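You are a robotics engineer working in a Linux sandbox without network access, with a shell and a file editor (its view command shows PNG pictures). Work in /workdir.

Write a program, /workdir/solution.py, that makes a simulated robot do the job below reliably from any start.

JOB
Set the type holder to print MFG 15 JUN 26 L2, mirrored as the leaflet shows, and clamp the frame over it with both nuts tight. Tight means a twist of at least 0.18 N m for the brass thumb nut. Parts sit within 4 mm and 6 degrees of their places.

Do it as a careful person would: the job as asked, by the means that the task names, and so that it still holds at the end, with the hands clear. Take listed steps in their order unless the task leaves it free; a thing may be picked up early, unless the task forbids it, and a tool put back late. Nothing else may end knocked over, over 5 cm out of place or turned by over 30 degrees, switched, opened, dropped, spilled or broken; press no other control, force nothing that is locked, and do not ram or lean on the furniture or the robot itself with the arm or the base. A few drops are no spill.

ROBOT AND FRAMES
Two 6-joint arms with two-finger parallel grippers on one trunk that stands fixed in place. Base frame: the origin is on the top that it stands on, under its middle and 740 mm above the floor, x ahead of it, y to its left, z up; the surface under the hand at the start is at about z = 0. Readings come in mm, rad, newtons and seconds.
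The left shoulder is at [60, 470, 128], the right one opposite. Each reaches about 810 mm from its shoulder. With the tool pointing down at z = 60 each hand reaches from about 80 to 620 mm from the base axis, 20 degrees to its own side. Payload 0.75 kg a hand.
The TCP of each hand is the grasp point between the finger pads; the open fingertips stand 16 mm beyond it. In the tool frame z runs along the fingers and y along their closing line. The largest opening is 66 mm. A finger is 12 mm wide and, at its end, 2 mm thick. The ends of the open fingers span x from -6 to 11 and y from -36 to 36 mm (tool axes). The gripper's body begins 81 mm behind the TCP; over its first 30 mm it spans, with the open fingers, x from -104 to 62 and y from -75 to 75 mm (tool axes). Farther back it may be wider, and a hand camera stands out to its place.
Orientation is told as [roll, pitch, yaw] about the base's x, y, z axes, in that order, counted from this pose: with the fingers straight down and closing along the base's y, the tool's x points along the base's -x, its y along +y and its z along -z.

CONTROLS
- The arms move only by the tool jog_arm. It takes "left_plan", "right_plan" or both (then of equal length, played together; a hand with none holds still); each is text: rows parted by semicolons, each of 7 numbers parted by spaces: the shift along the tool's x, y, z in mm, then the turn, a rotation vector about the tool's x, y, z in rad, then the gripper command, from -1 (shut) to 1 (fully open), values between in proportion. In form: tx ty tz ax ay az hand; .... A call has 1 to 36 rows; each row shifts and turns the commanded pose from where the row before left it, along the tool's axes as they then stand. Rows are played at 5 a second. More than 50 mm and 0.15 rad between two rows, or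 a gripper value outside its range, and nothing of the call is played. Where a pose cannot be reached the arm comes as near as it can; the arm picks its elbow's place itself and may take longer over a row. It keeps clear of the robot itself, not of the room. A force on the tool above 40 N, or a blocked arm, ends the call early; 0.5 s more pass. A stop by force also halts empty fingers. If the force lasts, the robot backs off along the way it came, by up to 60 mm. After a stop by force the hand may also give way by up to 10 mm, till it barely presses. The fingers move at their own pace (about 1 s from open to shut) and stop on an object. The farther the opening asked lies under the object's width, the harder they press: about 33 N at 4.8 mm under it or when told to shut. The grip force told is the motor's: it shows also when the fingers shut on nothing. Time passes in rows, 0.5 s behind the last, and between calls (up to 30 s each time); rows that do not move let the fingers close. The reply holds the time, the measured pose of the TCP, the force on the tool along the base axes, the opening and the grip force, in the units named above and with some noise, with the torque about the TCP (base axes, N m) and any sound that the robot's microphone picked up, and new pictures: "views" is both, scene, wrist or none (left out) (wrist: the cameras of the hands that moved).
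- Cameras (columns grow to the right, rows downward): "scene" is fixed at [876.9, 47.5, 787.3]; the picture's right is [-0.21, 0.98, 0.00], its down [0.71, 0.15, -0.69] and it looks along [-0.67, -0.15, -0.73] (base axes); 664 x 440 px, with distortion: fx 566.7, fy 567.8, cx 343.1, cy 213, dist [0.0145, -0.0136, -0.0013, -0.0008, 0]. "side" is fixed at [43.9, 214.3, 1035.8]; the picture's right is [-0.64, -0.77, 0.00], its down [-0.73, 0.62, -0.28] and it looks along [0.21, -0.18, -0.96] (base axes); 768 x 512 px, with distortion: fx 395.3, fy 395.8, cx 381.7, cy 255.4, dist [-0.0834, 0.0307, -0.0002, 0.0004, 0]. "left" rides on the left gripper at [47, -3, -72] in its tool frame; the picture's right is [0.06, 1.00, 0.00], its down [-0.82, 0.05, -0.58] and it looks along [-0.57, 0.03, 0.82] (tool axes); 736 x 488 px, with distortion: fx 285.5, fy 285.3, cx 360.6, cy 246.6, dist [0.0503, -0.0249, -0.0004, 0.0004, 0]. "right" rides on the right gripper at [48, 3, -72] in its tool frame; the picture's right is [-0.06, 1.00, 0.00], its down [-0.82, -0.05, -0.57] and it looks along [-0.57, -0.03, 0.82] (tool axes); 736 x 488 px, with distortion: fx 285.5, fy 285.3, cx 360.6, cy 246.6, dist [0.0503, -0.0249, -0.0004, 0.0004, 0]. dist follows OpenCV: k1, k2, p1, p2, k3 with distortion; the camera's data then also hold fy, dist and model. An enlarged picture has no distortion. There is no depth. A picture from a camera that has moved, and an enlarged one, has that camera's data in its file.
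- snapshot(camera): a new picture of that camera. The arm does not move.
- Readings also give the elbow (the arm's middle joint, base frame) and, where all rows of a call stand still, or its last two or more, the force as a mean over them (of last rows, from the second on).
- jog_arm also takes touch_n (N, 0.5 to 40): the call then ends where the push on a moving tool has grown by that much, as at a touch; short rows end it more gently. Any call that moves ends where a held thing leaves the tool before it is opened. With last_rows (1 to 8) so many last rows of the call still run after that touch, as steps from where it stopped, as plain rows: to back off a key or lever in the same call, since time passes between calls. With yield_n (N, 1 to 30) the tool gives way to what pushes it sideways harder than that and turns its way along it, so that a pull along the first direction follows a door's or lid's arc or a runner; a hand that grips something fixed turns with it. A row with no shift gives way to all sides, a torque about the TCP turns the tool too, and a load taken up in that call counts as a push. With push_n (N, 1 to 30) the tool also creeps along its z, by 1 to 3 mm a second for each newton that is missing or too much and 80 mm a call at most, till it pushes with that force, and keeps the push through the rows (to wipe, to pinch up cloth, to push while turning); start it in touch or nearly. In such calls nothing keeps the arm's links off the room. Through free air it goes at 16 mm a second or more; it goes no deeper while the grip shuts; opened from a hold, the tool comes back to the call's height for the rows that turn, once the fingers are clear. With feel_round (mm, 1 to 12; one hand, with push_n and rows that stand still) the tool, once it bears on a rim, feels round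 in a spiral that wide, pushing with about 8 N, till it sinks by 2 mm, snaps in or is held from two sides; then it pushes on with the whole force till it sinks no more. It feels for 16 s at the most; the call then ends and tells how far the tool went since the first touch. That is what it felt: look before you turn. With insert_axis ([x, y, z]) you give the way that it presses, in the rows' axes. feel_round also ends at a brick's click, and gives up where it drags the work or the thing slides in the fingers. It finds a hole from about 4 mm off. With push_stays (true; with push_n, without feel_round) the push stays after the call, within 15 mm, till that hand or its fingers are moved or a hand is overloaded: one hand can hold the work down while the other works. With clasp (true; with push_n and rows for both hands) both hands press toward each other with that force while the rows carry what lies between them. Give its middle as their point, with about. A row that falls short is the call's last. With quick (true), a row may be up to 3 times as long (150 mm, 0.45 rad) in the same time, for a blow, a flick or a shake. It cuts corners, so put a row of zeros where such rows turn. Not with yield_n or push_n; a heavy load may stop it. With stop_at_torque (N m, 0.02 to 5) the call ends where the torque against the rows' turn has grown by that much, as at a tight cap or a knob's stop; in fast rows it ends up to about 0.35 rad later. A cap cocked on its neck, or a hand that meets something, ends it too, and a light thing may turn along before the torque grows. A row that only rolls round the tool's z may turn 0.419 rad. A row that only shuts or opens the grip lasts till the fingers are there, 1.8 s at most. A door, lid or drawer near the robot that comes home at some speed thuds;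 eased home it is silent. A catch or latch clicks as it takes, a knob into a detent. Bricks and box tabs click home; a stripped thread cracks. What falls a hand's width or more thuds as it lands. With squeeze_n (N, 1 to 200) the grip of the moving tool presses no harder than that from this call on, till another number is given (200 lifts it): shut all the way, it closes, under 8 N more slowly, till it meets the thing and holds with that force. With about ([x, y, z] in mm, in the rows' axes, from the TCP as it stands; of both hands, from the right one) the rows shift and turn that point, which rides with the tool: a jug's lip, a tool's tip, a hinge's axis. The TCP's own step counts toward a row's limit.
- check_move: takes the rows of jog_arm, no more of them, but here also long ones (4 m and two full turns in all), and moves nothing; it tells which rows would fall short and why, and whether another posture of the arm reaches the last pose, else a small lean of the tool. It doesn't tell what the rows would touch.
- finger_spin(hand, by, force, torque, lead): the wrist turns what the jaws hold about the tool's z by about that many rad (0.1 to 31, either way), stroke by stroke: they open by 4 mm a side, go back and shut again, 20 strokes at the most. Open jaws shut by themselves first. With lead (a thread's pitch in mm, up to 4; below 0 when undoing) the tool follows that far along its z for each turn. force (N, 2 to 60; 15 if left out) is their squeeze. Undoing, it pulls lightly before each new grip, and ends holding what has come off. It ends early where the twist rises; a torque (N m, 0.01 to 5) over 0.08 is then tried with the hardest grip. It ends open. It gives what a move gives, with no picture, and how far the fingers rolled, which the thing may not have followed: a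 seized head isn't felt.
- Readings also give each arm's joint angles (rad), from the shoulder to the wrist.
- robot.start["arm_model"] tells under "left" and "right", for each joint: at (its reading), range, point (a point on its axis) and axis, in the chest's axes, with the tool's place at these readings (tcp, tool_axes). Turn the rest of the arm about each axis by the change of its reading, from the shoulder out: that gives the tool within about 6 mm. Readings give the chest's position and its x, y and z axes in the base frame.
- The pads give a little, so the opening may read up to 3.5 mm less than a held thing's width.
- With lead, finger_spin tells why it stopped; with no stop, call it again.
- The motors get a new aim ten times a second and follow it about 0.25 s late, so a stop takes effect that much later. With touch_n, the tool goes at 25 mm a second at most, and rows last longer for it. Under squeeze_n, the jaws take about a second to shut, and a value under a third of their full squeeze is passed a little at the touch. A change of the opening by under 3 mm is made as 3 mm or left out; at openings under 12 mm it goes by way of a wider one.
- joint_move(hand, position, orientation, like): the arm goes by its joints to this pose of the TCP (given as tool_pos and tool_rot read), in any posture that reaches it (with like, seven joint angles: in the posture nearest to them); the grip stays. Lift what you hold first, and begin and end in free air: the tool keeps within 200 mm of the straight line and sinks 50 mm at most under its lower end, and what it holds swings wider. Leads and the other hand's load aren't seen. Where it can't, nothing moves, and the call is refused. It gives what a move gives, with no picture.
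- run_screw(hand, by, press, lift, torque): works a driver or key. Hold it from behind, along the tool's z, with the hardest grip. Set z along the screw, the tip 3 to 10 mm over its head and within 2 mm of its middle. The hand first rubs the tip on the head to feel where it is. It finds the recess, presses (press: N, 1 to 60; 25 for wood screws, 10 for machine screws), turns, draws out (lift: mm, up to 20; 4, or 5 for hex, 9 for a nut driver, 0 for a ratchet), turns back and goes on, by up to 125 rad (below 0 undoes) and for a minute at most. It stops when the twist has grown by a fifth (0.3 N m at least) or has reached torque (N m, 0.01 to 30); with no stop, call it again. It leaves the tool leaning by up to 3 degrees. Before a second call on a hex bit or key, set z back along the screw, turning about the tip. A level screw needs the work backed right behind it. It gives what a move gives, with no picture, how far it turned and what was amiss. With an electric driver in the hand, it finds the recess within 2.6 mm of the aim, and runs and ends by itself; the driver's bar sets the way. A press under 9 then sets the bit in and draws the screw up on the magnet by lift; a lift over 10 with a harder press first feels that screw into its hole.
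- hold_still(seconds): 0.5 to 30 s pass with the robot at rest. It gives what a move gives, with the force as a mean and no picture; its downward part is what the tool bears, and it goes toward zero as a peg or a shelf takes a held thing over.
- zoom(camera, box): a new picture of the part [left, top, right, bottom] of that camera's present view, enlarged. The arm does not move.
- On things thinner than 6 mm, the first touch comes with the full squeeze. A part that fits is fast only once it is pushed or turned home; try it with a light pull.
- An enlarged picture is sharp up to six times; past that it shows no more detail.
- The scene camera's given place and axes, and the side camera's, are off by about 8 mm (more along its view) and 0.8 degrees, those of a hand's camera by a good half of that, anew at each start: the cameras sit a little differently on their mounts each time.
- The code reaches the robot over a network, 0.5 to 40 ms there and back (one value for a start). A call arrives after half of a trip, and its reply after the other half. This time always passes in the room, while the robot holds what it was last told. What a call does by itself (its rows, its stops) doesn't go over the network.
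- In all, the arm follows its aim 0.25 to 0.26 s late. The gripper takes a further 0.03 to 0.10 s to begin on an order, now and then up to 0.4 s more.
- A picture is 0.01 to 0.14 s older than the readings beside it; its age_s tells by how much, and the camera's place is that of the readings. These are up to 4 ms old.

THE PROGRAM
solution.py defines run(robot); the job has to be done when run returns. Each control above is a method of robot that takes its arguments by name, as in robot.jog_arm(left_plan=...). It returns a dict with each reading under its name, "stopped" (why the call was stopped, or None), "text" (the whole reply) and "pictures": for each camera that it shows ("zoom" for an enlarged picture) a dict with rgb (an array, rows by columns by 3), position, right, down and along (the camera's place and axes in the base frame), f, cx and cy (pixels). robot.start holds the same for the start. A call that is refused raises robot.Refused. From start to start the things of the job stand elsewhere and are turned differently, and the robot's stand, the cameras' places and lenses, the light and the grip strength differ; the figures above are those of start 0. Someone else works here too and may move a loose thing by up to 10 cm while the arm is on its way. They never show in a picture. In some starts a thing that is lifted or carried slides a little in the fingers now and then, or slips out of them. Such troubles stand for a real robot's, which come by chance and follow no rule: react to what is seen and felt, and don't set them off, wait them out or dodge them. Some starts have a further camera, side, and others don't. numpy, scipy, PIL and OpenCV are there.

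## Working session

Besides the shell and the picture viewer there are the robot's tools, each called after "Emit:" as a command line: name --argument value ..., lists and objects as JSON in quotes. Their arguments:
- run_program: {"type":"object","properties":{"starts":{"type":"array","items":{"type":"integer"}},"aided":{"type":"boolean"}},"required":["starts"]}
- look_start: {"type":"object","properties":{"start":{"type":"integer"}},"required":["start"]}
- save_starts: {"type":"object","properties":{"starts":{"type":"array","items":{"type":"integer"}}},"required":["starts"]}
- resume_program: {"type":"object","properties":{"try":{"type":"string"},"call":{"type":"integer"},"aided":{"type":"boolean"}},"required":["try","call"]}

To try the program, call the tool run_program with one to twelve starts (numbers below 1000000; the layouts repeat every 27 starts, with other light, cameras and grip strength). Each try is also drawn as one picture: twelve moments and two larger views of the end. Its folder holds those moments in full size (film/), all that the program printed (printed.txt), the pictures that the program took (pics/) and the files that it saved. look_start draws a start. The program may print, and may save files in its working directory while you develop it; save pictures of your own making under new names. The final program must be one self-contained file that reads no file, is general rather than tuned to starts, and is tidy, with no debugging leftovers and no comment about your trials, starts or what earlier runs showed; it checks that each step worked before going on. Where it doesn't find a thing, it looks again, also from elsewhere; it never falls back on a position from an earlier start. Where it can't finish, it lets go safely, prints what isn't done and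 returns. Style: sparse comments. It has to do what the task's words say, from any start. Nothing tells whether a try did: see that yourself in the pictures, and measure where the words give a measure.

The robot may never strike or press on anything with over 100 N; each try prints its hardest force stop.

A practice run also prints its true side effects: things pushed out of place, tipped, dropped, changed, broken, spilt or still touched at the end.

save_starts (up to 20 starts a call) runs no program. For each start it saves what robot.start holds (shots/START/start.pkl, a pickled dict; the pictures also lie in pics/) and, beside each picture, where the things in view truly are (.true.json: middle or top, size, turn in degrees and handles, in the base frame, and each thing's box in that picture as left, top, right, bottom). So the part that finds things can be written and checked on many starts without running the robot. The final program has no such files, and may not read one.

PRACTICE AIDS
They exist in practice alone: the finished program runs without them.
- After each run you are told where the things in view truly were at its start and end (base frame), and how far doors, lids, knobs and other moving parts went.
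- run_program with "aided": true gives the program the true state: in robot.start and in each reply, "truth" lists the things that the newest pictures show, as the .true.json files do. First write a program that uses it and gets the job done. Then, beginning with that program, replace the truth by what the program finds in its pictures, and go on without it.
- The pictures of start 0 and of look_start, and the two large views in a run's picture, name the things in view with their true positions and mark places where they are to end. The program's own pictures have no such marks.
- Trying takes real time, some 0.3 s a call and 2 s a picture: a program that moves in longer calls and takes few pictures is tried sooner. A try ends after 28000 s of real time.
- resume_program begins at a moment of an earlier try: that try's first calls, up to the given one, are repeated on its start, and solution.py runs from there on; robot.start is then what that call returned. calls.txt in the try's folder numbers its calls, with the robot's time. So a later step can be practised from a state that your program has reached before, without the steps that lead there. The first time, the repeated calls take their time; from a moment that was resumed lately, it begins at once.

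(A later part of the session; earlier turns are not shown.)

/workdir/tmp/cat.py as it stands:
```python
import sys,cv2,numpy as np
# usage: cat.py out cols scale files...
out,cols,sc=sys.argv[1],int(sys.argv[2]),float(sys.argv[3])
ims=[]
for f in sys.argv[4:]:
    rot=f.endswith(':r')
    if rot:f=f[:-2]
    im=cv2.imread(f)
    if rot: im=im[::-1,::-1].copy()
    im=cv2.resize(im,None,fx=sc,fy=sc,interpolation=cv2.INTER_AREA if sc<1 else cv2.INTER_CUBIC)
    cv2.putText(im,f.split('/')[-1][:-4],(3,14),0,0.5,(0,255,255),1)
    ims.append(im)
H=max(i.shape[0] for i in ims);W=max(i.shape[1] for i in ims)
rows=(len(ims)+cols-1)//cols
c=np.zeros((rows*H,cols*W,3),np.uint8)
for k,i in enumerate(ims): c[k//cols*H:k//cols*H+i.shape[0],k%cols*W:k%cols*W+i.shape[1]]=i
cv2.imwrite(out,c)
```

View /workdir/tmp/a.png

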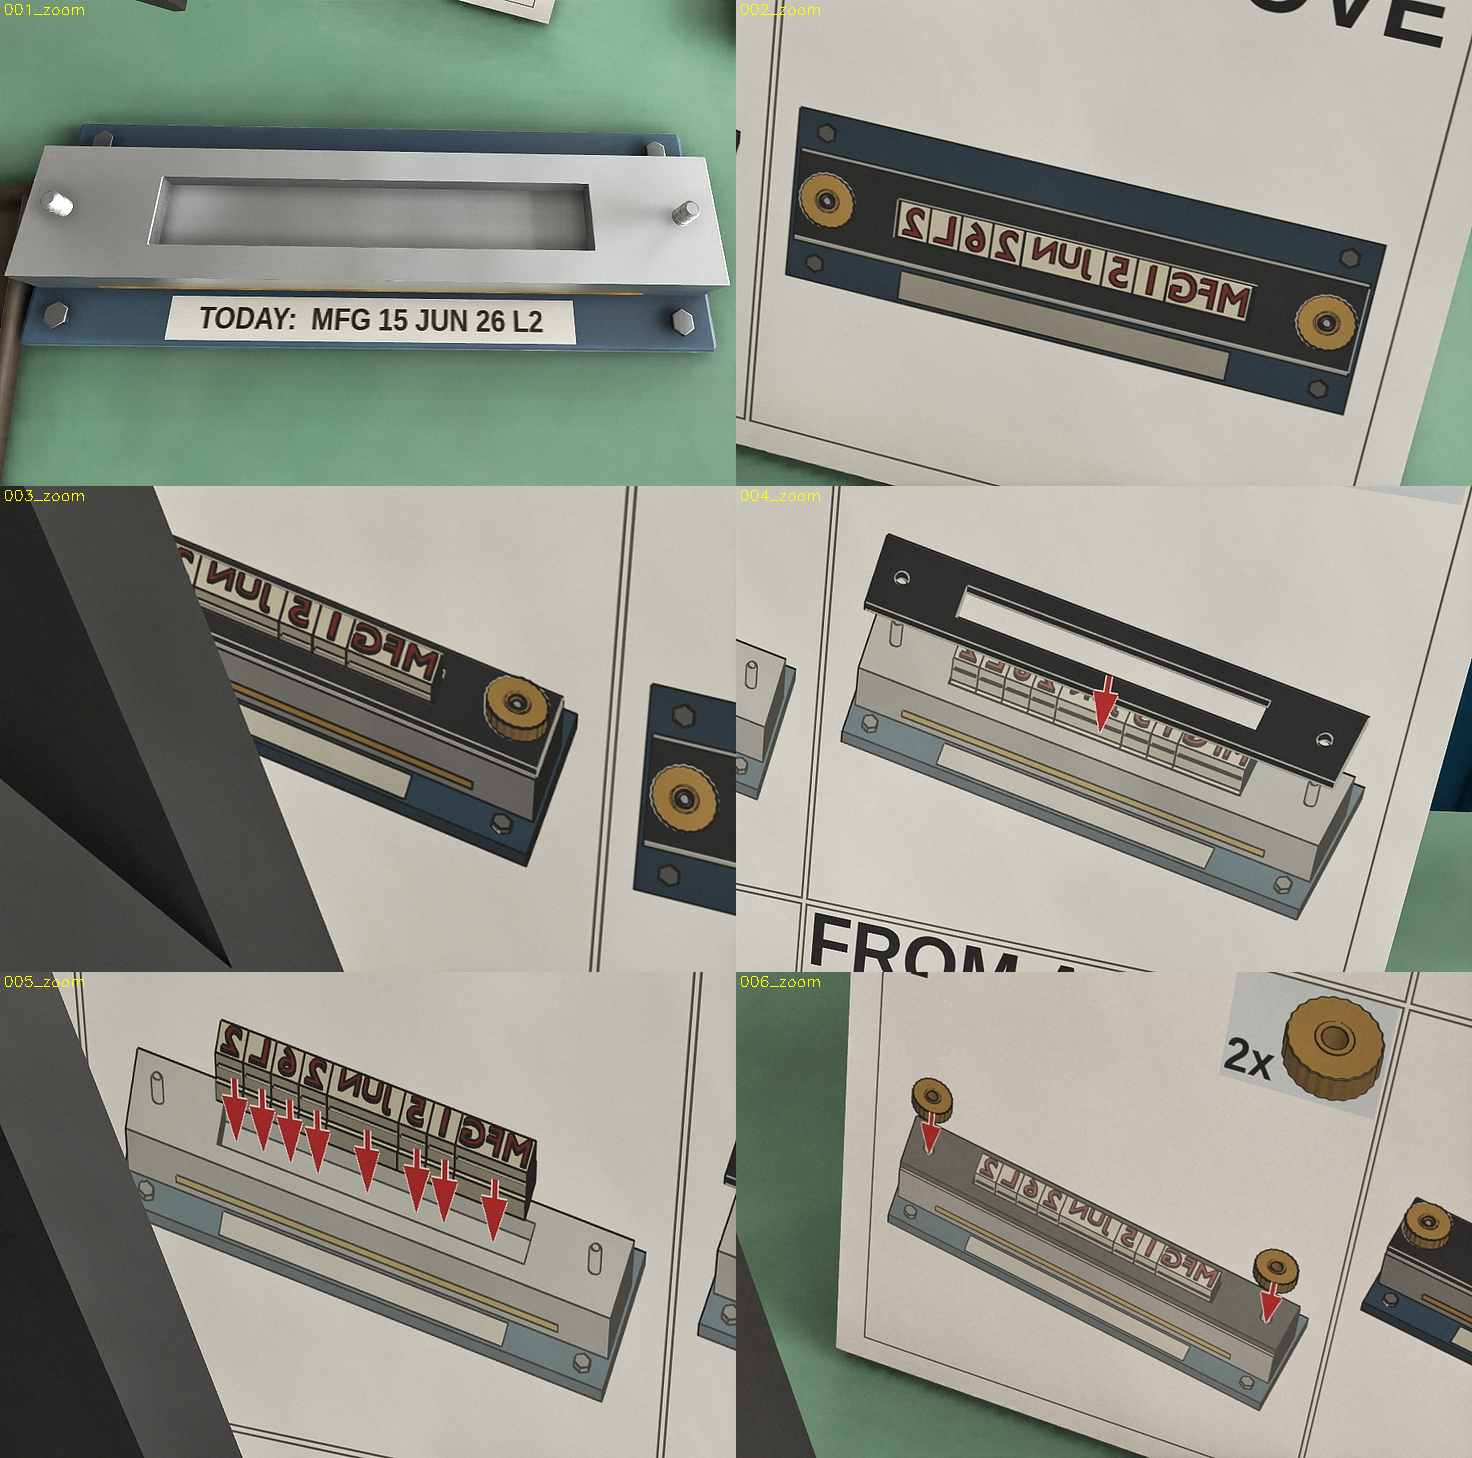

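View /workdir/tmp/b.png

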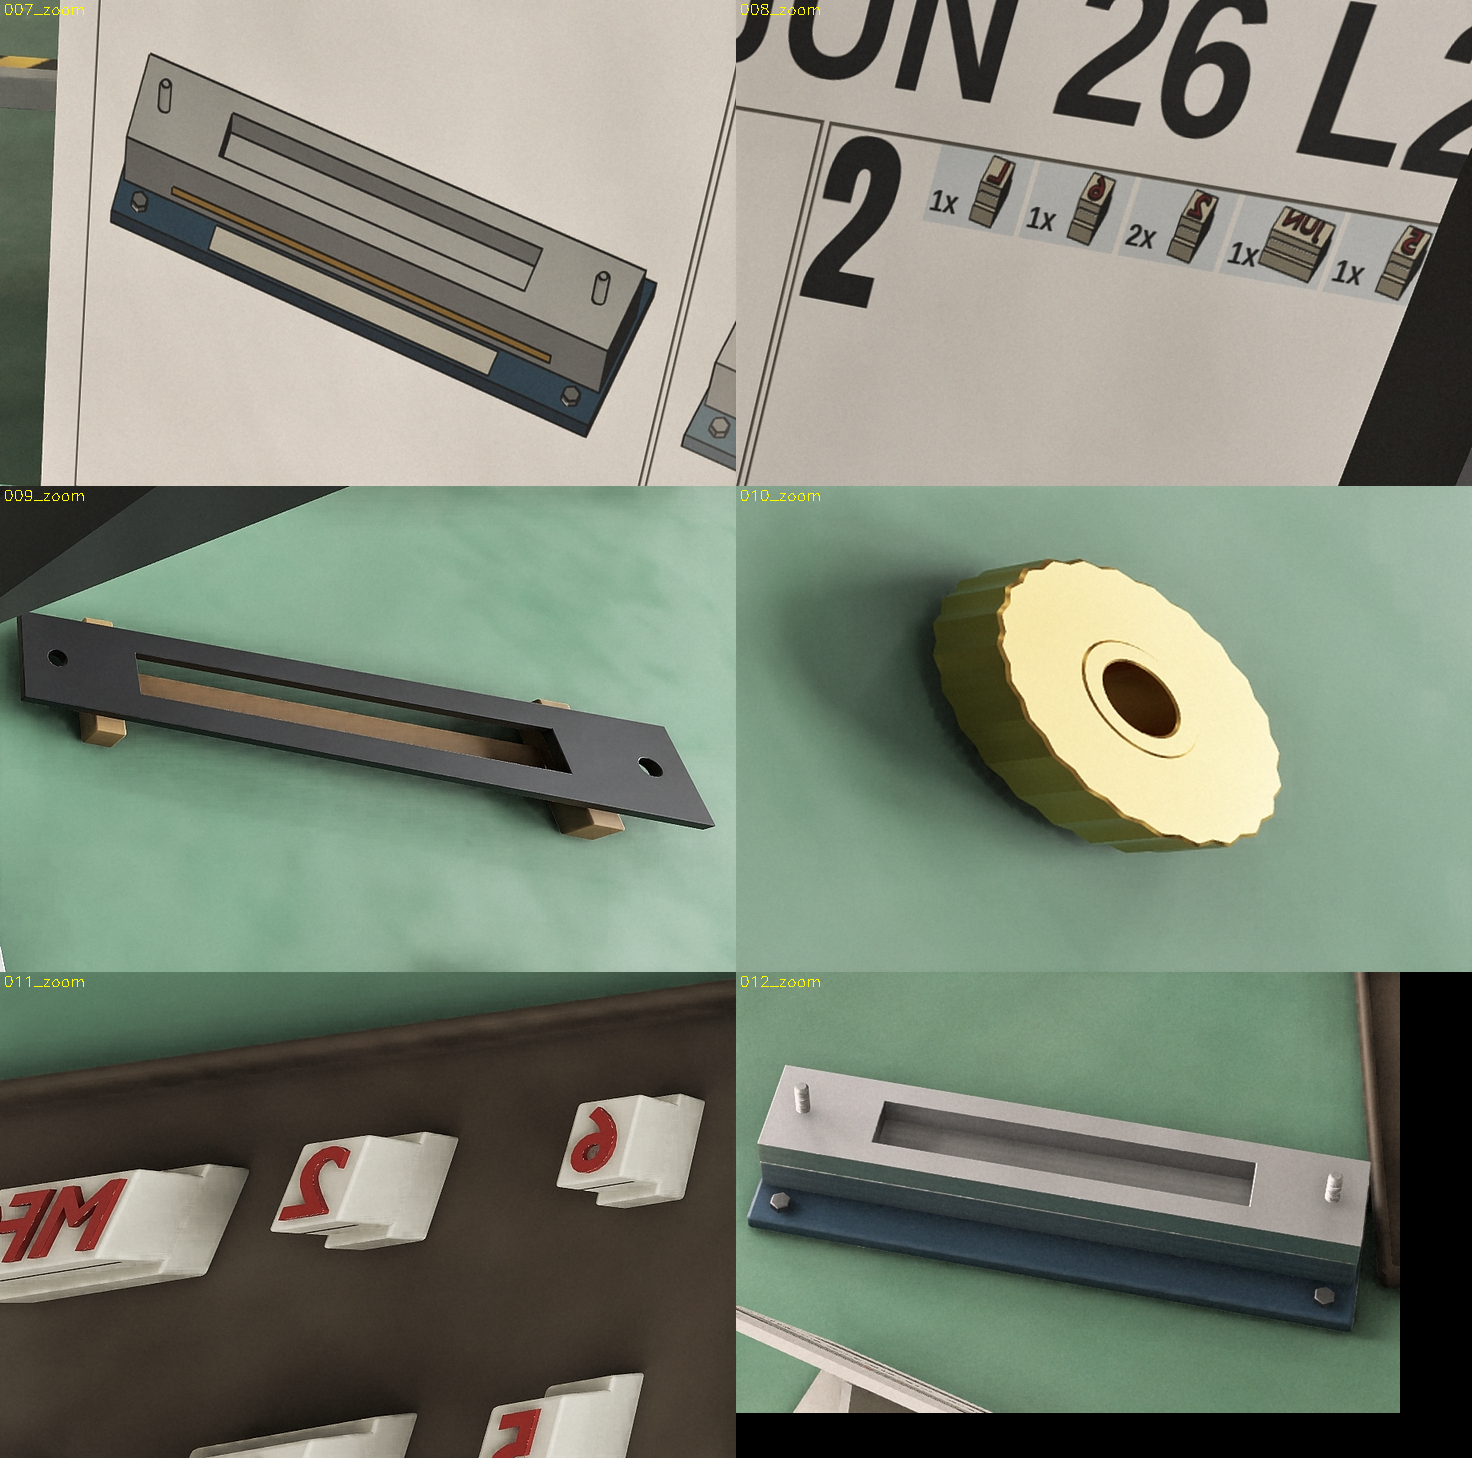

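View /workdir/tmp/c.png

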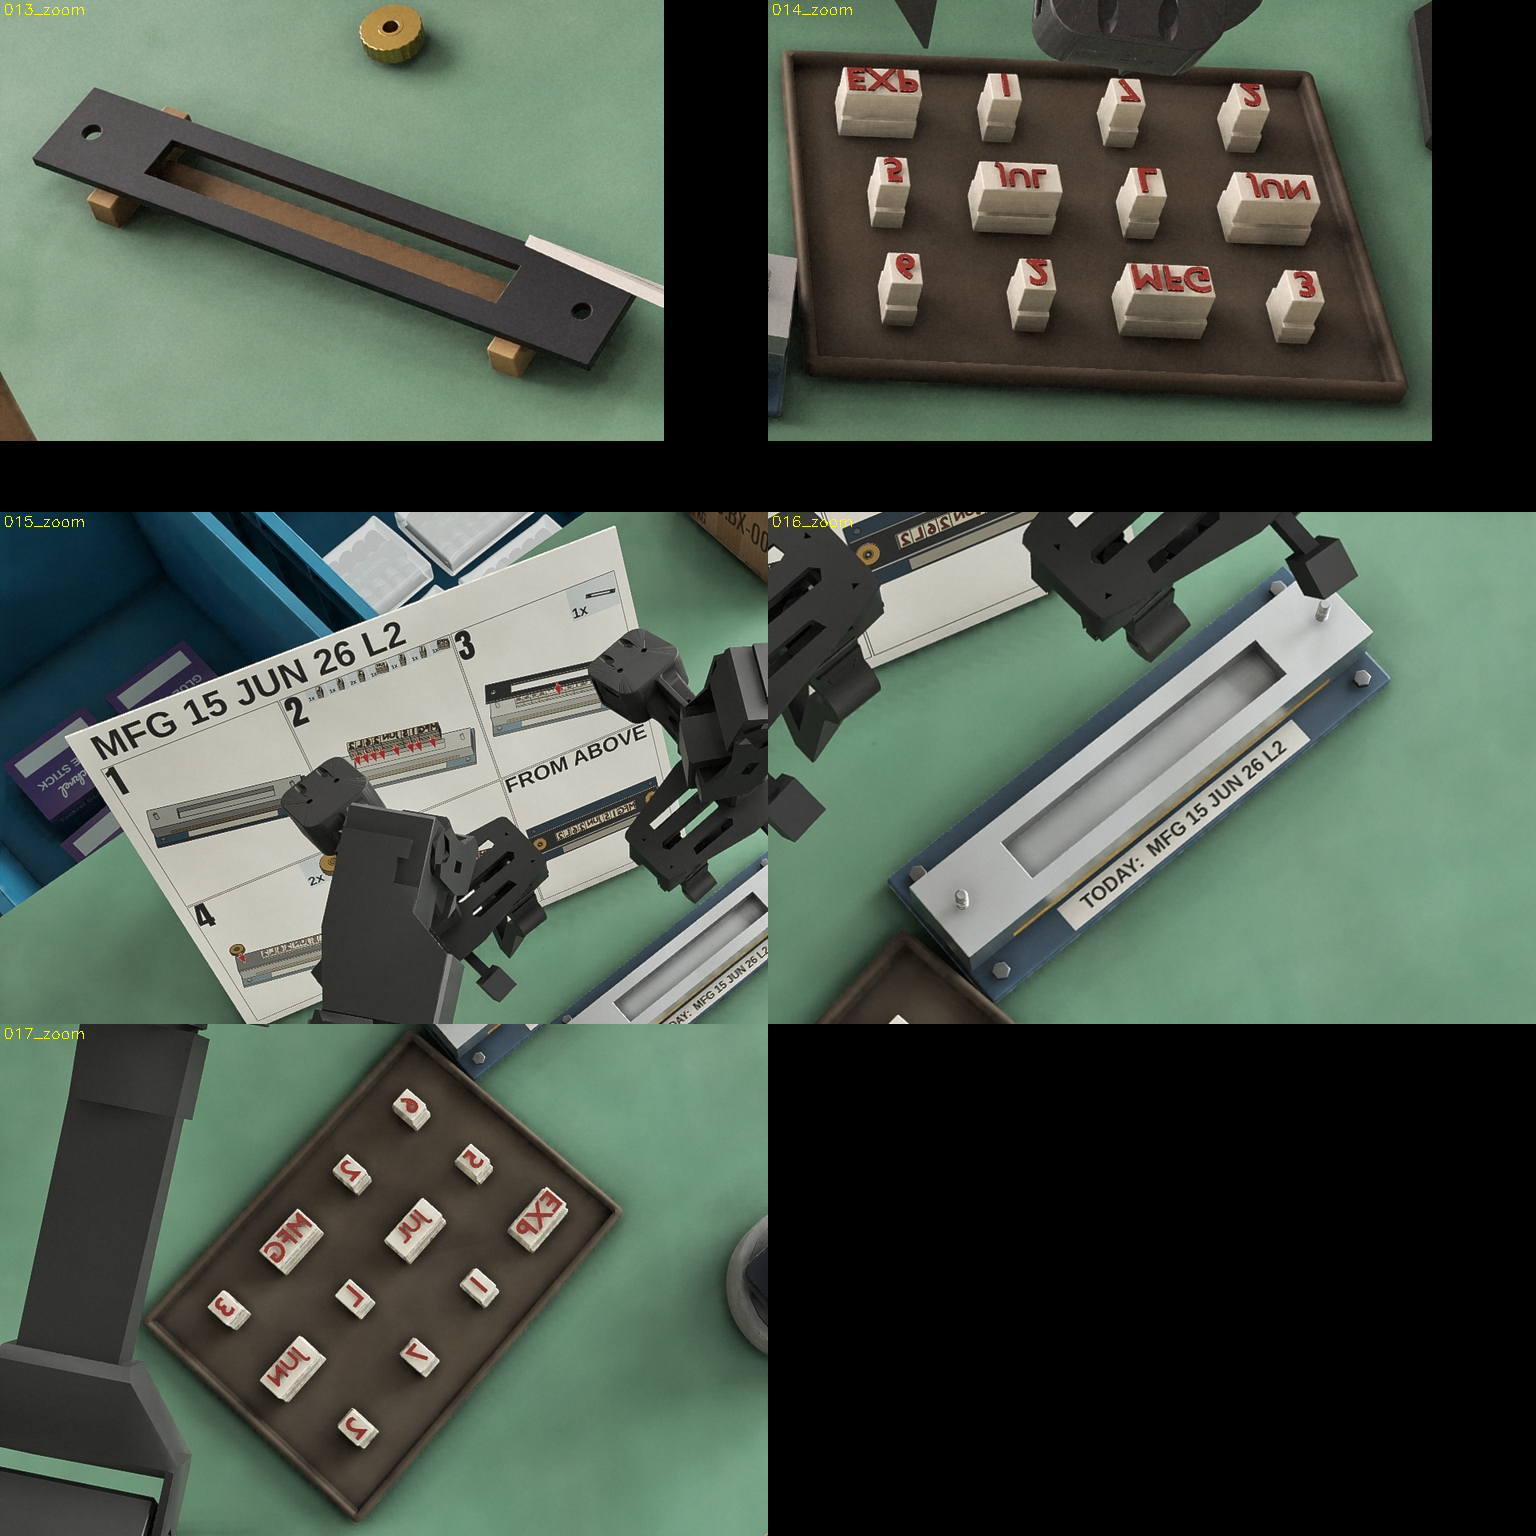

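```bash
cd /workdir; cat > solution.py <<'E'
import numpy as np, cv2, time, os
from scipy.spatial.transform import Rotation as Ro
np.set_printoptions(precision=2,suppress=True,linewidth=200)
R0=np.diag([-1.,1,-1])
def pose(r,h):
    return np.array(r[h+'_tool_pos']),Ro.from_euler('xyz',r[h+'_tool_rot']).as_matrix()@R0
def rows(p,R,p2,R2,g,step=30,rs=0.12):
    rv=Ro.from_matrix(R.T@R2).as_rotvec()
    n=int(max(1,np.ceil(np.linalg.norm(p2-p)/step),np.ceil(np.linalg.norm(rv)/rs)))
    out=[];Rc=R
    for i in range(n):
        d=Rc.T@(p2-p)/n
        out.append(' '.join('%.5f'%v for v in [*d,*(rv/n),g]))
        Rc=Rc@Ro.from_rotvec(rv/n).as_matrix()
    return ';'.join(out)
def run(robot):
    print(os.getcwd(),os.listdir('.'))
    r=robot.start
    p,R=pose(r,'left')
    def go(p2,R2,g=1,views='none',**k):
        nonlocal p,R
        t=time.time()
        r=robot.jog_arm(left_plan=rows(p,R,p2,R2,g),views=views,**k)
        p,R=p2,R2
        q,Q=pose(r,'left')
        print('t%.1f rt%.2f'%(r['clock'],time.time()-t),'cmd',p,'meas',q,'err',q-p,np.degrees(Ro.from_matrix(Q@R.T).as_rotvec()),'F',r['left_force'],r['left_joint angles'],r['stopped'])
        return r
    Rt=Ro.from_euler('z',-np.pi/2).as_matrix()@R0
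    r=go(np.array([260,40,120.]),Rt,views='wrist')
    print(r['text'])
    for i in range(3): go(p,R)
    for ax in range(3):
        print('axis',ax)
        for s in [1]*8+[-1]*12+[1]*4:
            go(p+np.eye(3)[ax]*s,R)
    print('yaw')
    for s in [1]*6+[-1]*10+[1]*4:
        go(p,Ro.from_euler('z',0.005*s).as_matrix()@R)
    r=go(np.array([260,40,80.]),Rt,g=-0.3,views='wrist')
    r=robot.hold_still(seconds=3);print(r['text'])
    print(robot.check_move(left_plan='-200 0 0 0 0 0 1')['text'])
E
```

```text
(no output)
```

Emit:
run_program --starts '[0]' --aided true

```text
start 0: the program ran to its end; ended at 77 s after 99 calls; force stops 0; side effects: none; picture: runs/005_start0/film.png
truly, at the start (base frame, mm): mfg type middle [237.0, 238.0, 19.0], turned -81.0 degrees; figure one type middle [135.0, 163.0, 19.0], turned -81.0 degrees; figure five type middle [200.0, 114.0, 19.0], turned -81.0 degrees; june type middle [173.0, 286.0, 19.0], turned -81.0 degrees; figure two type middle [117.0, 278.0, 19.0], turned -81.0 degrees; figure six type middle [255.0, 123.0, 19.0], turned -81.0 degrees; letter l type middle [182.0, 229.0, 19.0], turned -81.0 degrees; figure two type middle [246.0, 180.0, 19.0], turned -81.0 degrees; clamp frame middle [365.0, -340.0, 17.0], turned -101.0 degrees; brass thumb nut middle [166.0, -306.0, 6.0], turned 48.0 degrees; brass thumb nut middle [260.0, -358.0, 6.0], turned 91.0 degrees; leaflet middle [524.0, 52.0, 133.0], turned -105.0 degrees; july type middle [191.0, 172.0, 19.0], turned -81.0 degrees; type case middle [186.0, 200.0, 6.0], turned -81.0 degrees; exp type middle [144.0, 106.0, 19.0], turned -81.0 degrees; figure three type middle [228.0, 295.0, 19.0], turned -81.0 degrees
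truly, at the end (base frame, mm): mfg type middle [237.0, 238.0, 19.0], turned -81.0 degrees; figure one type middle [135.0, 163.0, 19.0], turned -81.0 degrees; figure five type middle [200.0, 114.0, 19.0], turned -81.0 degrees; june type middle [173.0, 286.0, 19.0], turned -81.0 degrees; figure two type middle [117.0, 278.0, 19.0], turned -81.0 degrees; figure six type middle [255.0, 123.0, 19.0], turned -81.0 degrees; letter l type middle [182.0, 229.0, 19.0], turned -81.0 degrees; figure two type middle [246.0, 180.0, 19.0], turned -81.0 degrees; clamp frame middle [365.0, -340.0, 17.0], turned -101.0 degrees; brass thumb nut middle [166.0, -306.0, 6.0], turned 48.0 degrees; brass thumb nut middle [260.0, -358.0, 6.0], turned 91.0 degrees; exp type middle [144.0, 106.0, 19.0], turned -81.0 degrees; july type middle [191.0, 172.0, 19.0], turned -81.0 degrees; type case middle [186.0, 200.0, 6.0], turned -81.0 degrees; figure seven type middle [126.0, 220.0, 19.0], turned -81.0 degrees; leaflet middle [524.0, 52.0, 133.0], turned -105.0 degrees
42, 0.0, 1.321, -0.01, 1.386, -0.408] None
t66.6 rt0.71 cmd [260.  40. 120.] meas [277.8  47.6 117.4] err [17.8  7.6 -2.6] [ 0.52 -0.39  3.25] F [7.9, -4.1, -0.1] [1.1, 0.442, 0.0, 1.321, -0.01, 1.386, -0.419] None
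t67.3 rt0.46 cmd [260.  40. 120.] meas [277.8  47.6 117.4] err [17.8  7.6 -2.6] [ 0.52 -0.39  3.48] F [7.7, -3.9, 0.0] [1.1, 0.44, 0.0, 1.321, -0.01, 1.386, -0.421] None
t68.0 rt0.46 cmd [260.  40. 120.] meas [277.9  47.6 117.4] err [17.9  7.6 -2.6] [ 0.52 -0.39  3.54] F [7.5, -2.2, -0.8] [1.1, 0.44, 0.0, 1.321, -0.01, 1.386, -0.424] None
t68.8 rt0.48 cmd [260.  40. 120.] meas [277.9  47.6 117.4] err [17.9  7.6 -2.6] [ 0.52 -0.39  3.65] F [7.8, -3.5, -0.9] [1.1, 0.44, 0.0, 1.321, -0.01, 1.386, -0.428] None
t69.5 rt0.48 cmd [260.  40. 120.] meas [277.9  47.6 117.4] err [17.9  7.6 -2.6] [ 0.52 -0.39  3.25] F [7.1, -3.2, -0.7] [1.1, 0.44, 0.0, 1.321, -0.01, 1.386, -0.428] None
t70.2 rt0.46 cmd [260.  40. 120.] meas [277.9  47.7 117.4] err [17.9  7.7 -2.6] [ 0.52 -0.39  2.97] F [7.3, -3.6, -0.3] [1.1, 0.44, 0.0, 1.321, -0.01, 1.386, -0.429] None
t70.9 rt0.47 cmd [260.  40. 120.] meas [277.9  47.7 117.4] err [17.9  7.7 -2.6] [ 0.52 -0.39  2.68] F [8.5, -3.9, -0.6] [1.1, 0.44, 0.0, 1.321, -0.01, 1.386, -0.429] None
t71.6 rt0.71 cmd [260.  40. 120.] meas [277.9  47.7 117.4] err [17.9  7.7 -2.6] [ 0.52 -0.39  2.39] F [7.1, -4.2, -1.4] [1.1, 0.44, 0.0, 1.321, -0.01, 1.386, -0.429] None
t73.1 rt1.54 cmd [260.  40.  80.] meas [261.9  38.1  85.4] err [ 1.9 -1.9  5.4] [-0.4  -0.52  0.39] F [0.4, -1.6, 2.3] [1.136, 0.461, 0.0, 1.396, -0.005, 1.274, -0.428] None
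clock: 76.6
left_tool_pos: [261.7, 38.6, 84.8]
left_tool_rot: [0.009, -0.006, -1.564]
left_force: [-0.4, 0.7, 1.8]
left_mean force: [0.17, -0.81, 2.86]
left_moment: [0.05, 0.11, 0.13]
left_grip_width: 23.2
left_finger_force: 0.1
left_joint angles: [1.136, 0.463, 0.0, 1.398, -0.007, 1.274, -0.428]
left_elbow: [139.0, 300.0, 370.1]
right_tool_pos: [280.0, -67.4, 250.6]
right_tool_rot: [-0.021, 0.012, 0.008]
right_force: [0.2, -0.9, 0.3]
right_mean force: [-0.21, -0.94, -0.27]
right_moment: [-0.04, 0.11, 0.09]
right_grip_width: 66.0
right_finger_force: 0.0
right_joint angles: [1.07, 0.4, 0.0, 0.939, 0.0, 1.827, 1.061]
right_elbow: [141.8, -319.2, 381.1]
chest position: [-0.0, 0.0, 127.8]
chest axes: [[1.0, 0.0, 0.0], [0.0, 1.0, 0.0], [0.0, 0.0, 1.0]]
left hand would fall short: row 1 (row 1: the arm would meet the other arm; short by 174.0 mm and 0.0 rad; no clear posture reaches the last pose from here)
```

```bash
cd /workdir; cut -c1-200 runs/005_start0/printed.txt | sed 's/rt[0-9.]* //; s/  */ /g' | head -105; ls runs/005_start0/pics; python3 tmp/cat.py tmp/a.png 2 1 runs/005_start0/pics/0[0-9][1-9]_left.png
```

```text
/workdir/runs/005_sta['.link', 'solution.py', 'printed.txt', 'pics']
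t3.4 cmd [260. 40. 120.] meas [285.2 50.9 125.9] err [25.2 10.9 5.9] [-0.37 -0.82 4.52] F [8.0, 1.4, 3.2] [1.082, 0.424, 0.0, 1.318, -0.01, 1.388, -0.41] None
clock: 3.4
left_tool_pos: [285.2, 50.9, 125.9]
left_tool_rot: [0.014, -0.007, -1.492]
left_force: [8.0, 1.4, 3.2]
left_moment: [0.04, 1.13, 0.69]
left_grip_width: 66.0
left_finger_force: 0.1
left_joint angles: [1.082, 0.424, 0.0, 1.318, -0.01, 1.388, -0.41]
left_elbow: [144.0, 313.0, 377.0]
right_tool_pos: [263.8, -60.3, 250.5]
right_tool_rot: [-0.019, 0.028, 0.047]
right_force: [-6.4, 0.2, -0.5]
right_moment: [-0.11, -0.13, 0.22]
right_grip_width: 66.0
right_finger_force: 0.0
right_joint angles: [1.103, 0.401, 0.0, 0.937, 0.016, 1.834, 1.059]
right_elbow: [138.0, -317.0, 381.0]
left joints allow a turn about the tool's z of: [2.618, -3.491]
chest position: [-0.0, 0.0, 127.8]
chest axes: [[1.0, 0.0, 0.0], [0.0, 1.0, 0.0], [0.0, 0.0, 1.0]]
t4.1 cmd [260. 40. 120.] meas [284.3 50.2 124.7] err [24.3 10.2 4.7] [-0.37 -0.82 4.23] F [7.2, 1.8, 3.0] [1.084, 0.428, 0.0, 1.318, -0.01, 1.386, -0.412] None
t4.8 cmd [260. 40. 120.] meas [284.2 50.1 124.5] err [24.2 10.1 4.5] [-0.26 -0.81 4.23] F [6.9, 2.3, 2.3] [1.084, 0.428, 0.0, 1.318, -0.01, 1.386, -0.412] None
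t5.5 cmd [260. 40. 120.] meas [284. 50.1 124.4] err [24. 10.1 4.4] [-0.26 -0.81 4.12] F [6.8, 1.9, 2.1] [1.084, 0.428, 0.0, 1.318, -0.01, 1.386, -0.414] None
axis 0
t6.3 cmd [261. 40. 120.] meas [283.9 50. 124.3] err [22.9 10. 4.3] [-0.26 -0.81 4.12] F [6.0, 2.8, 2.1] [1.086, 0.428, 0.0, 1.319, -0.01, 1.386, -0.414] None
t7.0 cmd [262. 40. 120.] meas [283.9 50. 123.7] err [21.9 10. 3.7] [-0.15 -0.69 3.89] F [1.7, 7.2, 0.2] [1.086, 0.429, 0.0, 1.318, -0.01, 1.386, -0.415] None
t7.7 cmd [263. 40. 120.] meas [283.6 49.7 122.6] err [20.6 9.7 2.6] [-0.09 -0.69 3.83] F [1.6, 9.0, -1.4] [1.086, 0.431, 0.0, 1.318, -0.01, 1.388, -0.417] None
t8.4 cmd [264. 40. 120.] meas [283.5 49.8 122.6] err [19.5 9.8 2.6] [-0.1 -0.58 3.71] F [1.9, 8.8, -0.6] [1.086, 0.431, 0.0, 1.318, -0.01, 1.388, -0.419] None
t9.1 cmd [265. 40. 120.] meas [283.6 49.7 122.6] err [18.6 9.7 2.6] [-0.09 -0.63 3.6 ] F [1.1, 9.8, -1.2] [1.086, 0.431, 0.0, 1.318, -0.01, 1.388, -0.421] None
t9.8 cmd [266. 40. 120.] meas [283.7 49.6 122.5] err [17.7 9.6 2.5] [ 0.02 -0.63 3.37] F [0.5, 10.6, -0.9] [1.086, 0.433, 0.0, 1.316, -0.01, 1.389, -0.424] None
t10.6 cmd [267. 40. 120.] meas [283.8 49.3 121.8] err [16.8 9.3 1.8] [ 0.02 -0.57 3.2 ] F [0.7, 8.5, -1.2] [1.086, 0.435, 0.0, 1.314, -0.01, 1.389, -0.428] None
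t11.3 cmd [268. 40. 120.] meas [283.8 49. 121.6] err [15.8 9. 1.6] [ 0.13 -0.57 2.97] F [0.4, 9.6, -2.5] [1.086, 0.438, 0.0, 1.311, -0.01, 1.391, -0.431] None
t12.0 cmd [267. 40. 120.] meas [283.9 48.9 121.4] err [16.9 8.9 1.4] [ 0.13 -0.57 2.91] F [0.5, 8.4, -1.2] [1.086, 0.438, 0.0, 1.311, -0.01, 1.391, -0.433] None
t12.7 cmd [266. 40. 120.] meas [283.9 48.8 121.3] err [17.9 8.8 1.3] [ 0.13 -0.57 2.91] F [3.6, 3.0, 0.6] [1.086, 0.438, 0.0, 1.311, -0.01, 1.391, -0.433] None
t13.4 cmd [265. 40. 120.] meas [283.9 48.8 121.3] err [18.9 8.8 1.3] [ 0.13 -0.57 2.91] F [6.1, 1.7, 1.6] [1.086, 0.438, 0.0, 1.311, -0.01, 1.391, -0.433] None
t14.2 cmd [264. 40. 120.] meas [283.9 49. 121.3] err [19.9 9. 1.3] [ 0.13 -0.57 2.91] F [6.5, 1.4, 2.0] [1.087, 0.438, 0.0, 1.311, -0.01, 1.391, -0.433] None
t14.9 cmd [263. 40. 120.] meas [283.9 48.9 121.3] err [20.9 8.9 1.3] [ 0.13 -0.57 2.91] F [6.4, 0.7, 0.8] [1.087, 0.438, 0.0, 1.311, -0.01, 1.389, -0.433] None
t15.6 cmd [262. 40. 120.] meas [283.9 48.5 121. ] err [21.9 8.5 1. ] [ 0.01 -0.57 2.91] F [9.4, -5.3, 2.0] [1.087, 0.438, 0.0, 1.312, -0.01, 1.388, -0.431] None
t16.3 cmd [261. 40. 120.] meas [283.8 48.5 120.9] err [22.8 8.5 0.9] [ 0.01 -0.57 2.91] F [9.8, -5.0, 3.2] [1.087, 0.438, 0.0, 1.312, -0.01, 1.386, -0.431] None
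t17.0 cmd [260. 40. 120.] meas [283.6 48.5 120.8] err [23.6 8.5 0.8] [ 0.01 -0.57 2.97] F [7.7, -3.1, 1.1] [1.087, 0.438, 0.0, 1.312, -0.01, 1.386, -0.429] None
t17.8 cmd [259. 40. 120.] meas [282.5 48.3 120. ] err [23.5 8.3 0. ] [ 0.13 -0.57 3.25] F [11.0, -7.5, 2.8] [1.089, 0.438, 0.0, 1.316, -0.01, 1.386, -0.426] None
t18.5 cmd [258. 40. 120.] meas [281.7 48.6 118.9] err [23.7 8.6 -1.1] [ 0.25 -0.57 3.31] F [12.0, -7.7, 3.1] [1.091, 0.438, 0.0, 1.319, -0.01, 1.384, -0.421] None
t19.2 cmd [257. 40. 120.] meas [281.5 48.7 118.8] err [24.5 8.7 -1.2] [ 0.25 -0.57 3.31] F [10.3, -5.0, 1.2] [1.091, 0.438, 0.0, 1.319, -0.01, 1.384, -0.421] None
t19.9 cmd [256. 40. 120.] meas [281.3 48.7 118.7] err [25.3 8.7 -1.3] [ 0.19 -0.51 3.43] F [12.1, -6.1, 1.6] [1.093, 0.438, 0.0, 1.321, -0.01, 1.384, -0.419] None
t20.6 cmd [257. 40. 120.] meas [281.2 48.7 118.7] err [24.2 8.7 -1.3] [ 0.19 -0.51 3.43] F [11.6, -5.9, 1.8] [1.093, 0.438, 0.0, 1.321, -0.01, 1.384, -0.419] None
t21.4 cmd [258. 40. 120.] meas [281.1 48.6 118.6] err [23.1 8.6 -1.4] [ 0.19 -0.51 3.43] F [9.5, -5.1, 0.5] [1.093, 0.438, 0.0, 1.321, -0.01, 1.384, -0.417] None
t22.1 cmd [259. 40. 120.] meas [281.1 48.7 118.6] err [22.1 8.7 -1.4] [ 0.19 -0.51 3.43] F [9.4, -3.3, 0.0] [1.093, 0.438, 0.0, 1.321, -0.01, 1.384, -0.417] None
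t22.8 cmd [260. 40. 120.] meas [281. 48.7 118.6] err [21. 8.7 -1.4] [ 0.19 -0.51 3.43] F [8.7, -3.0, -0.5] [1.093, 0.438, 0.0, 1.321, -0.01, 1.384, -0.417] None
axis 1
t23.5 cmd [260. 41. 120.] meas [281. 48.7 118.6] err [21. 7.7 -1.4] [ 0.19 -0.51 3.43] F [8.6, -2.9, -0.3] [1.093, 0.438, 0.0, 1.321, -0.01, 1.384, -0.417] None
t24.2 cmd [260. 42. 120.] meas [280.9 48.7 118.6] err [20.9 6.7 -1.4] [ 0.19 -0.51 3.43] F [10.0, -6.4, 1.8] [1.093, 0.438, 0.0, 1.321, -0.01, 1.384, -0.417] None
t24.9 cmd [260. 43. 120.] meas [280.4 48.9 117.9] err [20.4 5.9 -2.1] [ 0.3 -0.51 3.31] F [11.8, -10.6, 2.7] [1.093, 0.438, 0.0, 1.325, -0.01, 1.381, -0.419] None
t25.7 cmd [260. 44. 120.] meas [279.9 50. 116.1] err [19.9 6. -3.9] [ 0.42 -0.5 3.2 ] F [11.7, -12.7, 2.2] [1.093, 0.436, 0.0, 1.333, -0.01, 1.377, -0.421] None
t26.4 cmd [260. 45. 120.] meas [279.3 50.7 115.5] err [19.3 5.7 -4.5] [ 0.42 -0.5 3.2 ] F [12.5, -13.4, 1.3] [1.093, 0.433, 0.0, 1.34, -0.01, 1.372, -0.421] None
t27.1 cmd [260. 46. 120.] meas [279. 51.2 115.4] err [19. 5.2 -4.6] [ 0.41 -0.39 3.2 ] F [12.1, -14.5, 0.8] [1.093, 0.431, 0.0, 1.342, -0.01, 1.372, -0.421] None
t27.8 cmd [260. 47. 120.] meas [278.8 51.8 115.2] err [18.8 4.8 -4.8] [ 0.41 -0.39 3.2 ] F [12.0, -14.2, 1.6] [1.093, 0.429, 0.0, 1.346, -0.01, 1.37, -0.421] None
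t28.5 cmd [260. 48. 120.] meas [278.5 52.2 114.9] err [18.5 4.2 -5.1] [ 0.41 -0.39 3.2 ] F [11.9, -13.4, 1.7] [1.093, 0.428, 0.0, 1.349, -0.01, 1.368, -0.421] None
t29.2 cmd [260. 47. 120.] meas [278.3 52.3 114.9] err [18.3 5.3 -5.1] [ 0.41 -0.39 3.2 ] F [10.4, -10.0, 0.4] [1.093, 0.428, 0.0, 1.351, -0.01, 1.368, -0.421] None
t30.0 cmd [260. 46. 120.] meas [278.2 52.3 114.8] err [18.2 6.3 -5.2] [ 0.41 -0.39 3.2 ] F [8.3, -6.2, -0.8] [1.094, 0.428, 0.0, 1.351, -0.01, 1.368, -0.421] None
t30.7 cmd [260. 45. 120.] meas [278.1 52.4 114.9] err [18.1 7.4 -5.1] [ 0.53 -0.39 3.08] F [6.0, -1.2, -2.4] [1.094, 0.428, 0.0, 1.351, -0.01, 1.368, -0.421] None
t31.4 cmd [260. 44. 120.] meas [277.9 52.6 115. ] err [17.9 8.6 -5. ] [ 0.64 -0.38 3.08] F [5.4, 1.7, -3.3] [1.094, 0.428, 0.0, 1.351, -0.01, 1.37, -0.421] None
t32.1 cmd [260. 43. 120.] meas [277.7 53. 115.2] err [17.7 10. -4.8] [ 0.7 -0.27 3.08] F [3.7, 5.7, -4.4] [1.094, 0.428, 0.0, 1.349, -0.01, 1.374, -0.421] None
t32.8 cmd [260. 42. 120.] meas [277.5 53.5 115.6] err [17.5 11.5 -4.4] [ 1.04 -0.2 3.08] F [1.3, 10.0, -5.0] [1.094, 0.429, 0.0, 1.346, -0.01, 1.382, -0.421] None
t33.6 cmd [260. 41. 120.] meas [277.7 53.1 115.7] err [17.7 12.1 -4.3] [ 0.92 -0.2 3.08] F [1.0, 10.2, -5.9] [1.094, 0.429, 0.0, 1.344, -0.01, 1.382, -0.421] None
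t34.3 cmd [260. 40. 120.] meas [278.3 51.9 116.3] err [18.3 11.9 -3.7] [ 0.92 -0.26 3.08] F [1.5, 10.4, -4.1] [1.094, 0.433, 0.0, 1.337, -0.01, 1.384, -0.421] None
t35.0 cmd [260. 39. 120.] meas [278.8 50.9 116.9] err [18.8 11.9 -3.1] [ 0.92 -0.26 3.02] F [1.4, 11.7, -4.9] [1.094, 0.436, 0.0, 1.328, -0.012, 1.389, -0.422] None
t35.7 cmd [260. 38. 120.] meas [278.8 50.7 117. ] err [18.8 12.7 -3. ] [ 0.81 -0.27 3.02] F [1.2, 11.0, -4.0] [1.094, 0.436, 0.0, 1.328, -0.012, 1.389, -0.422] None
t36.4 cmd [260. 37. 120.] meas [279.5 49.2 117.7] err [19.5 12.2 -2.3] [ 0.81 -0.38 3.02] F [0.5, 11.6, -4.2] [1.094, 0.442, 0.0, 1.319, -0.012, 1.391, -0.422] None
t37.1 cmd [260. 36. 120.] meas [279.6 48.3 117.9] err [19.6 12.3 -2.1] [ 0.7 -0.38 2.97] F [0.0, 11.5, -4.0] [1.096, 0.443, 0.0, 1.314, -0.012, 1.393, -0.422] None
t37.9 cmd [260. 37. 120.] meas [279.6 48.2 118. ] err [19.6 11.2 -2. ] [ 0.7 -0.38 2.97] F [1.5, 11.3, -4.5] [1.096, 0.443, 0.0, 1.314, -0.012, 1.393, -0.422] None
t38.6 cmd [260. 38. 120.] meas [279.6 48.1 118. ] err [19.6 10.1 -2. ] [ 0.7 -0.38 2.97] F [4.4, 6.4, -2.5] [1.096, 0.443, 0.0, 1.314, -0.012, 1.393, -0.422] None
t39.3 cmd [260. 39. 120.] meas [279.7 48. 118. ] err [19.7 9. -2. ] [ 0.7 -0.38 2.97] F [7.8, -0.8, -1.5] [1.096, 0.443, 0.0, 1.314, -0.012, 1.393, -0.422] None
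t40.0 cmd [260. 40. 120.] meas [279.9 46.9 117.8] err [19.9 6.9 -2.2] [ 0.41 -0.45 2.91] F [9.2, -6.8, 1.7] [1.096, 0.443, 0.0, 1.314, -0.012, 1.386, -0.422] None
axis 2
t40.7 cmd [260. 40. 121.] meas [279.9 46.8 117.7] err [19.9 6.8 -3.3] [ 0.41 -0.45 2.91] F [9.4, -8.9, 2.5] [1.096, 0.443, 0.0, 1.316, -0.012, 1.386, -0.422] None
t41.5 cmd [260. 40. 122.] meas [279.8 46.9 117.7] err [19.8 6.9 -4.3] [ 0.41 -0.45 2.91] F [10.4, -7.3, -0.2] [1.096, 0.443, 0.0, 1.316, -0.012, 1.386, -0.422] None
t42.2 cmd [260. 40. 123.] meas [279.2 47.9 117.7] err [19.2 7.9 -5.3] [ 0.7 -0.38 2.91] F [5.6, 0.9, -3.0] [1.096, 0.443, 0.0, 1.316, -0.012, 1.391, -0.422] None
t42.9 cmd [260. 40. 124.] meas [278.9 48.4 117.9] err [18.9 8.4 -6.1] [ 0.81 -0.27 2.91] F [5.5, 1.5, -3.6] [1.096, 0.443, 0.0, 1.314, -0.012, 1.395, -0.422] None
t43.6 cmd [260. 40. 125.] meas [279. 48.6 117.9] err [19. 8.6 -7.1] [ 0.87 -0.26 2.91] F [6.5, -1.6, -4.2] [1.096, 0.443, 0.0, 1.314, -0.012, 1.396, -0.422] None
t44.3 cmd [260. 40. 126.] meas [278.8 48.8 118. ] err [18.8 8.8 -8. ] [ 0.87 -0.26 2.91] F [7.2, -1.4, -3.2] [1.096, 0.443, 0.0, 1.314, -0.012, 1.398, -0.422] None
t45.0 cmd [260. 40. 127.] meas [278.2 49.5 118.5] err [18.2 9.5 -8.5] [ 1.21 -0.14 2.91] F [5.6, 2.4, -5.6] [1.096, 0.443, 0.0, 1.314, -0.012, 1.403, -0.422] None
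t45.8 cmd [260. 40. 128.] meas [278. 49.8 118.7] err [18. 9.8 -9.3] [ 1.2 -0.03 2.91] F [6.7, 0.9, -5.5] [1.096, 0.443, 0.0, 1.312, -0.012, 1.405, -0.422] None
t46.5 cmd [260. 40. 127.] meas [277.9 49.9 118.9] err [17.9 9.9 -8.1] [ 1.32 -0.08 2.91] F [4.2, 2.9, -6.2] [1.096, 0.443, 0.0, 1.312, -0.012, 1.407, -0.422] None
t47.2 cmd [260. 40. 126.] meas [277.9 49.9 119. ] err [17.9 9.9 -7. ] [ 1.32 -0.08 2.91] F [5.3, 2.3, -3.9] [1.096, 0.443, 0.0, 1.312, -0.012, 1.407, -0.422] None
t47.9 cmd [260. 40. 125.] meas [278. 49.6 119. ] err [18. 9.6 -6. ] [ 1.21 -0.14 2.91] F [6.1, 0.9, -3.2] [1.098, 0.443, 0.0, 1.312, -0.012, 1.405, -0.422] None
t48.6 cmd [260. 40. 124.] meas [278.5 48.5 118.9] err [18.5 8.5 -5.1] [ 0.92 -0.26 2.91] F [8.6, -4.0, -1.5] [1.098, 0.443, 0.0, 1.312, -0.012, 1.4, -0.422] None
t49.4 cmd [260. 40. 123.] meas [279. 48.1 118.8] err [19. 8.1 -4.2] [ 0.7 -0.38 2.91] F [9.3, -5.7, 0.6] [1.098, 0.443, 0.0, 1.312, -0.012, 1.396, -0.422] None
t50.1 cmd [260. 40. 122.] meas [279.1 47.9 118.7] err [19.1 7.9 -3.3] [ 0.7 -0.38 2.91] F [8.9, -5.7, 0.2] [1.098, 0.443, 0.0, 1.312, -0.012, 1.395, -0.422] None
t50.8 cmd [260. 40. 121.] meas [279.4 47.5 118.5] err [19.4 7.5 -2.5] [ 0.53 -0.5 2.91] F [9.7, -5.9, 0.2] [1.098, 0.442, 0.0, 1.314, -0.012, 1.391, -0.422] None
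t51.5 cmd [260. 40. 120.] meas [279.5 47.3 118.4] err [19.5 7.3 -1.6] [ 0.41 -0.51 2.91] F [9.2, -5.7, 1.2] [1.098, 0.442, 0.0, 1.314, -0.012, 1.389, -0.422] None
t52.2 cmd [260. 40. 119.] meas [279.6 47. 118.3] err [19.6 7. -0.7] [ 0.3 -0.62 2.91] F [8.6, -4.2, 1.0] [1.098, 0.442, 0.0, 1.316, -0.012, 1.386, -0.422] None
t53.0 cmd [260. 40. 118.] meas [279.6 46.1 117.5] err [19.6 6.1 -0.5] [ 0.07 -0.69 2.91] F [10.1, -8.1, 2.7] [1.098, 0.442, 0.0, 1.318, -0.012, 1.379, -0.422] None
t53.7 cmd [260. 40. 117.] meas [279.6 46. 117.5] err [19.6 6. 0.5] [ 0.13 -0.68 2.8 ] F [8.9, -5.7, 2.2] [1.098, 0.442, 0.0, 1.318, -0.012, 1.379, -0.422] None
t54.4 cmd [260. 40. 116.] meas [279.7 45.7 117.2] err [19.7 5.7 1.2] [ 0.02 -0.69 2.8 ] F [9.2, -4.9, 2.8] [1.098, 0.442, 0.0, 1.319, -0.012, 1.375, -0.422] None
t55.1 cmd [260. 40. 117.] meas [279.7 45.7 117.1] err [19.7 5.7 0.1] [ 0.02 -0.69 2.8 ] F [10.4, -7.5, 3.4] [1.098, 0.442, 0.0, 1.319, -0.012, 1.375, -0.422] None
t55.8 cmd [260. 40. 118.] meas [279.6 45.7 117. ] err [19.6 5.7 -1. ] [ 0.02 -0.69 2.8 ] F [8.7, -6.0, 1.4] [1.098, 0.442, 0.0, 1.319, -0.012, 1.375, -0.422] None
t56.5 cmd [260. 40. 119.] meas [279.4 46. 117. ] err [19.4 6. -2. ] [ 0.13 -0.68 2.8 ] F [9.6, -5.7, 0.5] [1.098, 0.442, 0.0, 1.321, -0.012, 1.377, -0.422] None
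t57.3 cmd [260. 40. 120.] meas [279.1 46.4 117.1] err [19.1 6.4 -2.9] [ 0.19 -0.57 2.79] F [9.2, -6.8, 0.3] [1.098, 0.442, 0.0, 1.321, -0.012, 1.379, -0.422] None
yaw
t58.0 cmd [260. 40. 120.] meas [278.6 47. 117. ] err [18.6 7. -3. ] [ 0.41 -0.5 2.51] F [10.2, -6.2, 0.0] [1.098, 0.442, 0.0, 1.321, -0.012, 1.382, -0.422] None
t58.7 cmd [260. 40. 120.] meas [278.5 47. 117. ] err [18.5 7. -3. ] [ 0.42 -0.5 2.34] F [10.3, -8.2, 0.6] [1.098, 0.442, 0.0, 1.321, -0.012, 1.382, -0.421] None
t59.4 cmd [260. 40. 120.] meas [278.2 47.1 117. ] err [18.2 7.1 -3. ] [ 0.42 -0.5 2.34] F [6.1, -1.7, -0.7] [1.098, 0.442, 0.0, 1.321, -0.01, 1.384, -0.415] None
t60.1 cmd [260. 40. 120.] meas [277.9 47.4 117.3] err [17.9 7.4 -2.7] [ 0.53 -0.38 2.34] F [5.9, -1.5, -1.2] [1.1, 0.442, 0.0, 1.321, -0.01, 1.384, -0.408] None
000_left.json
000_left.png
000_right.json
000_right.png
000_scene.json
000_scene.png
000_side.json
000_side.png
001_left.json
001_left.png
111_left.json
111_left.png
```

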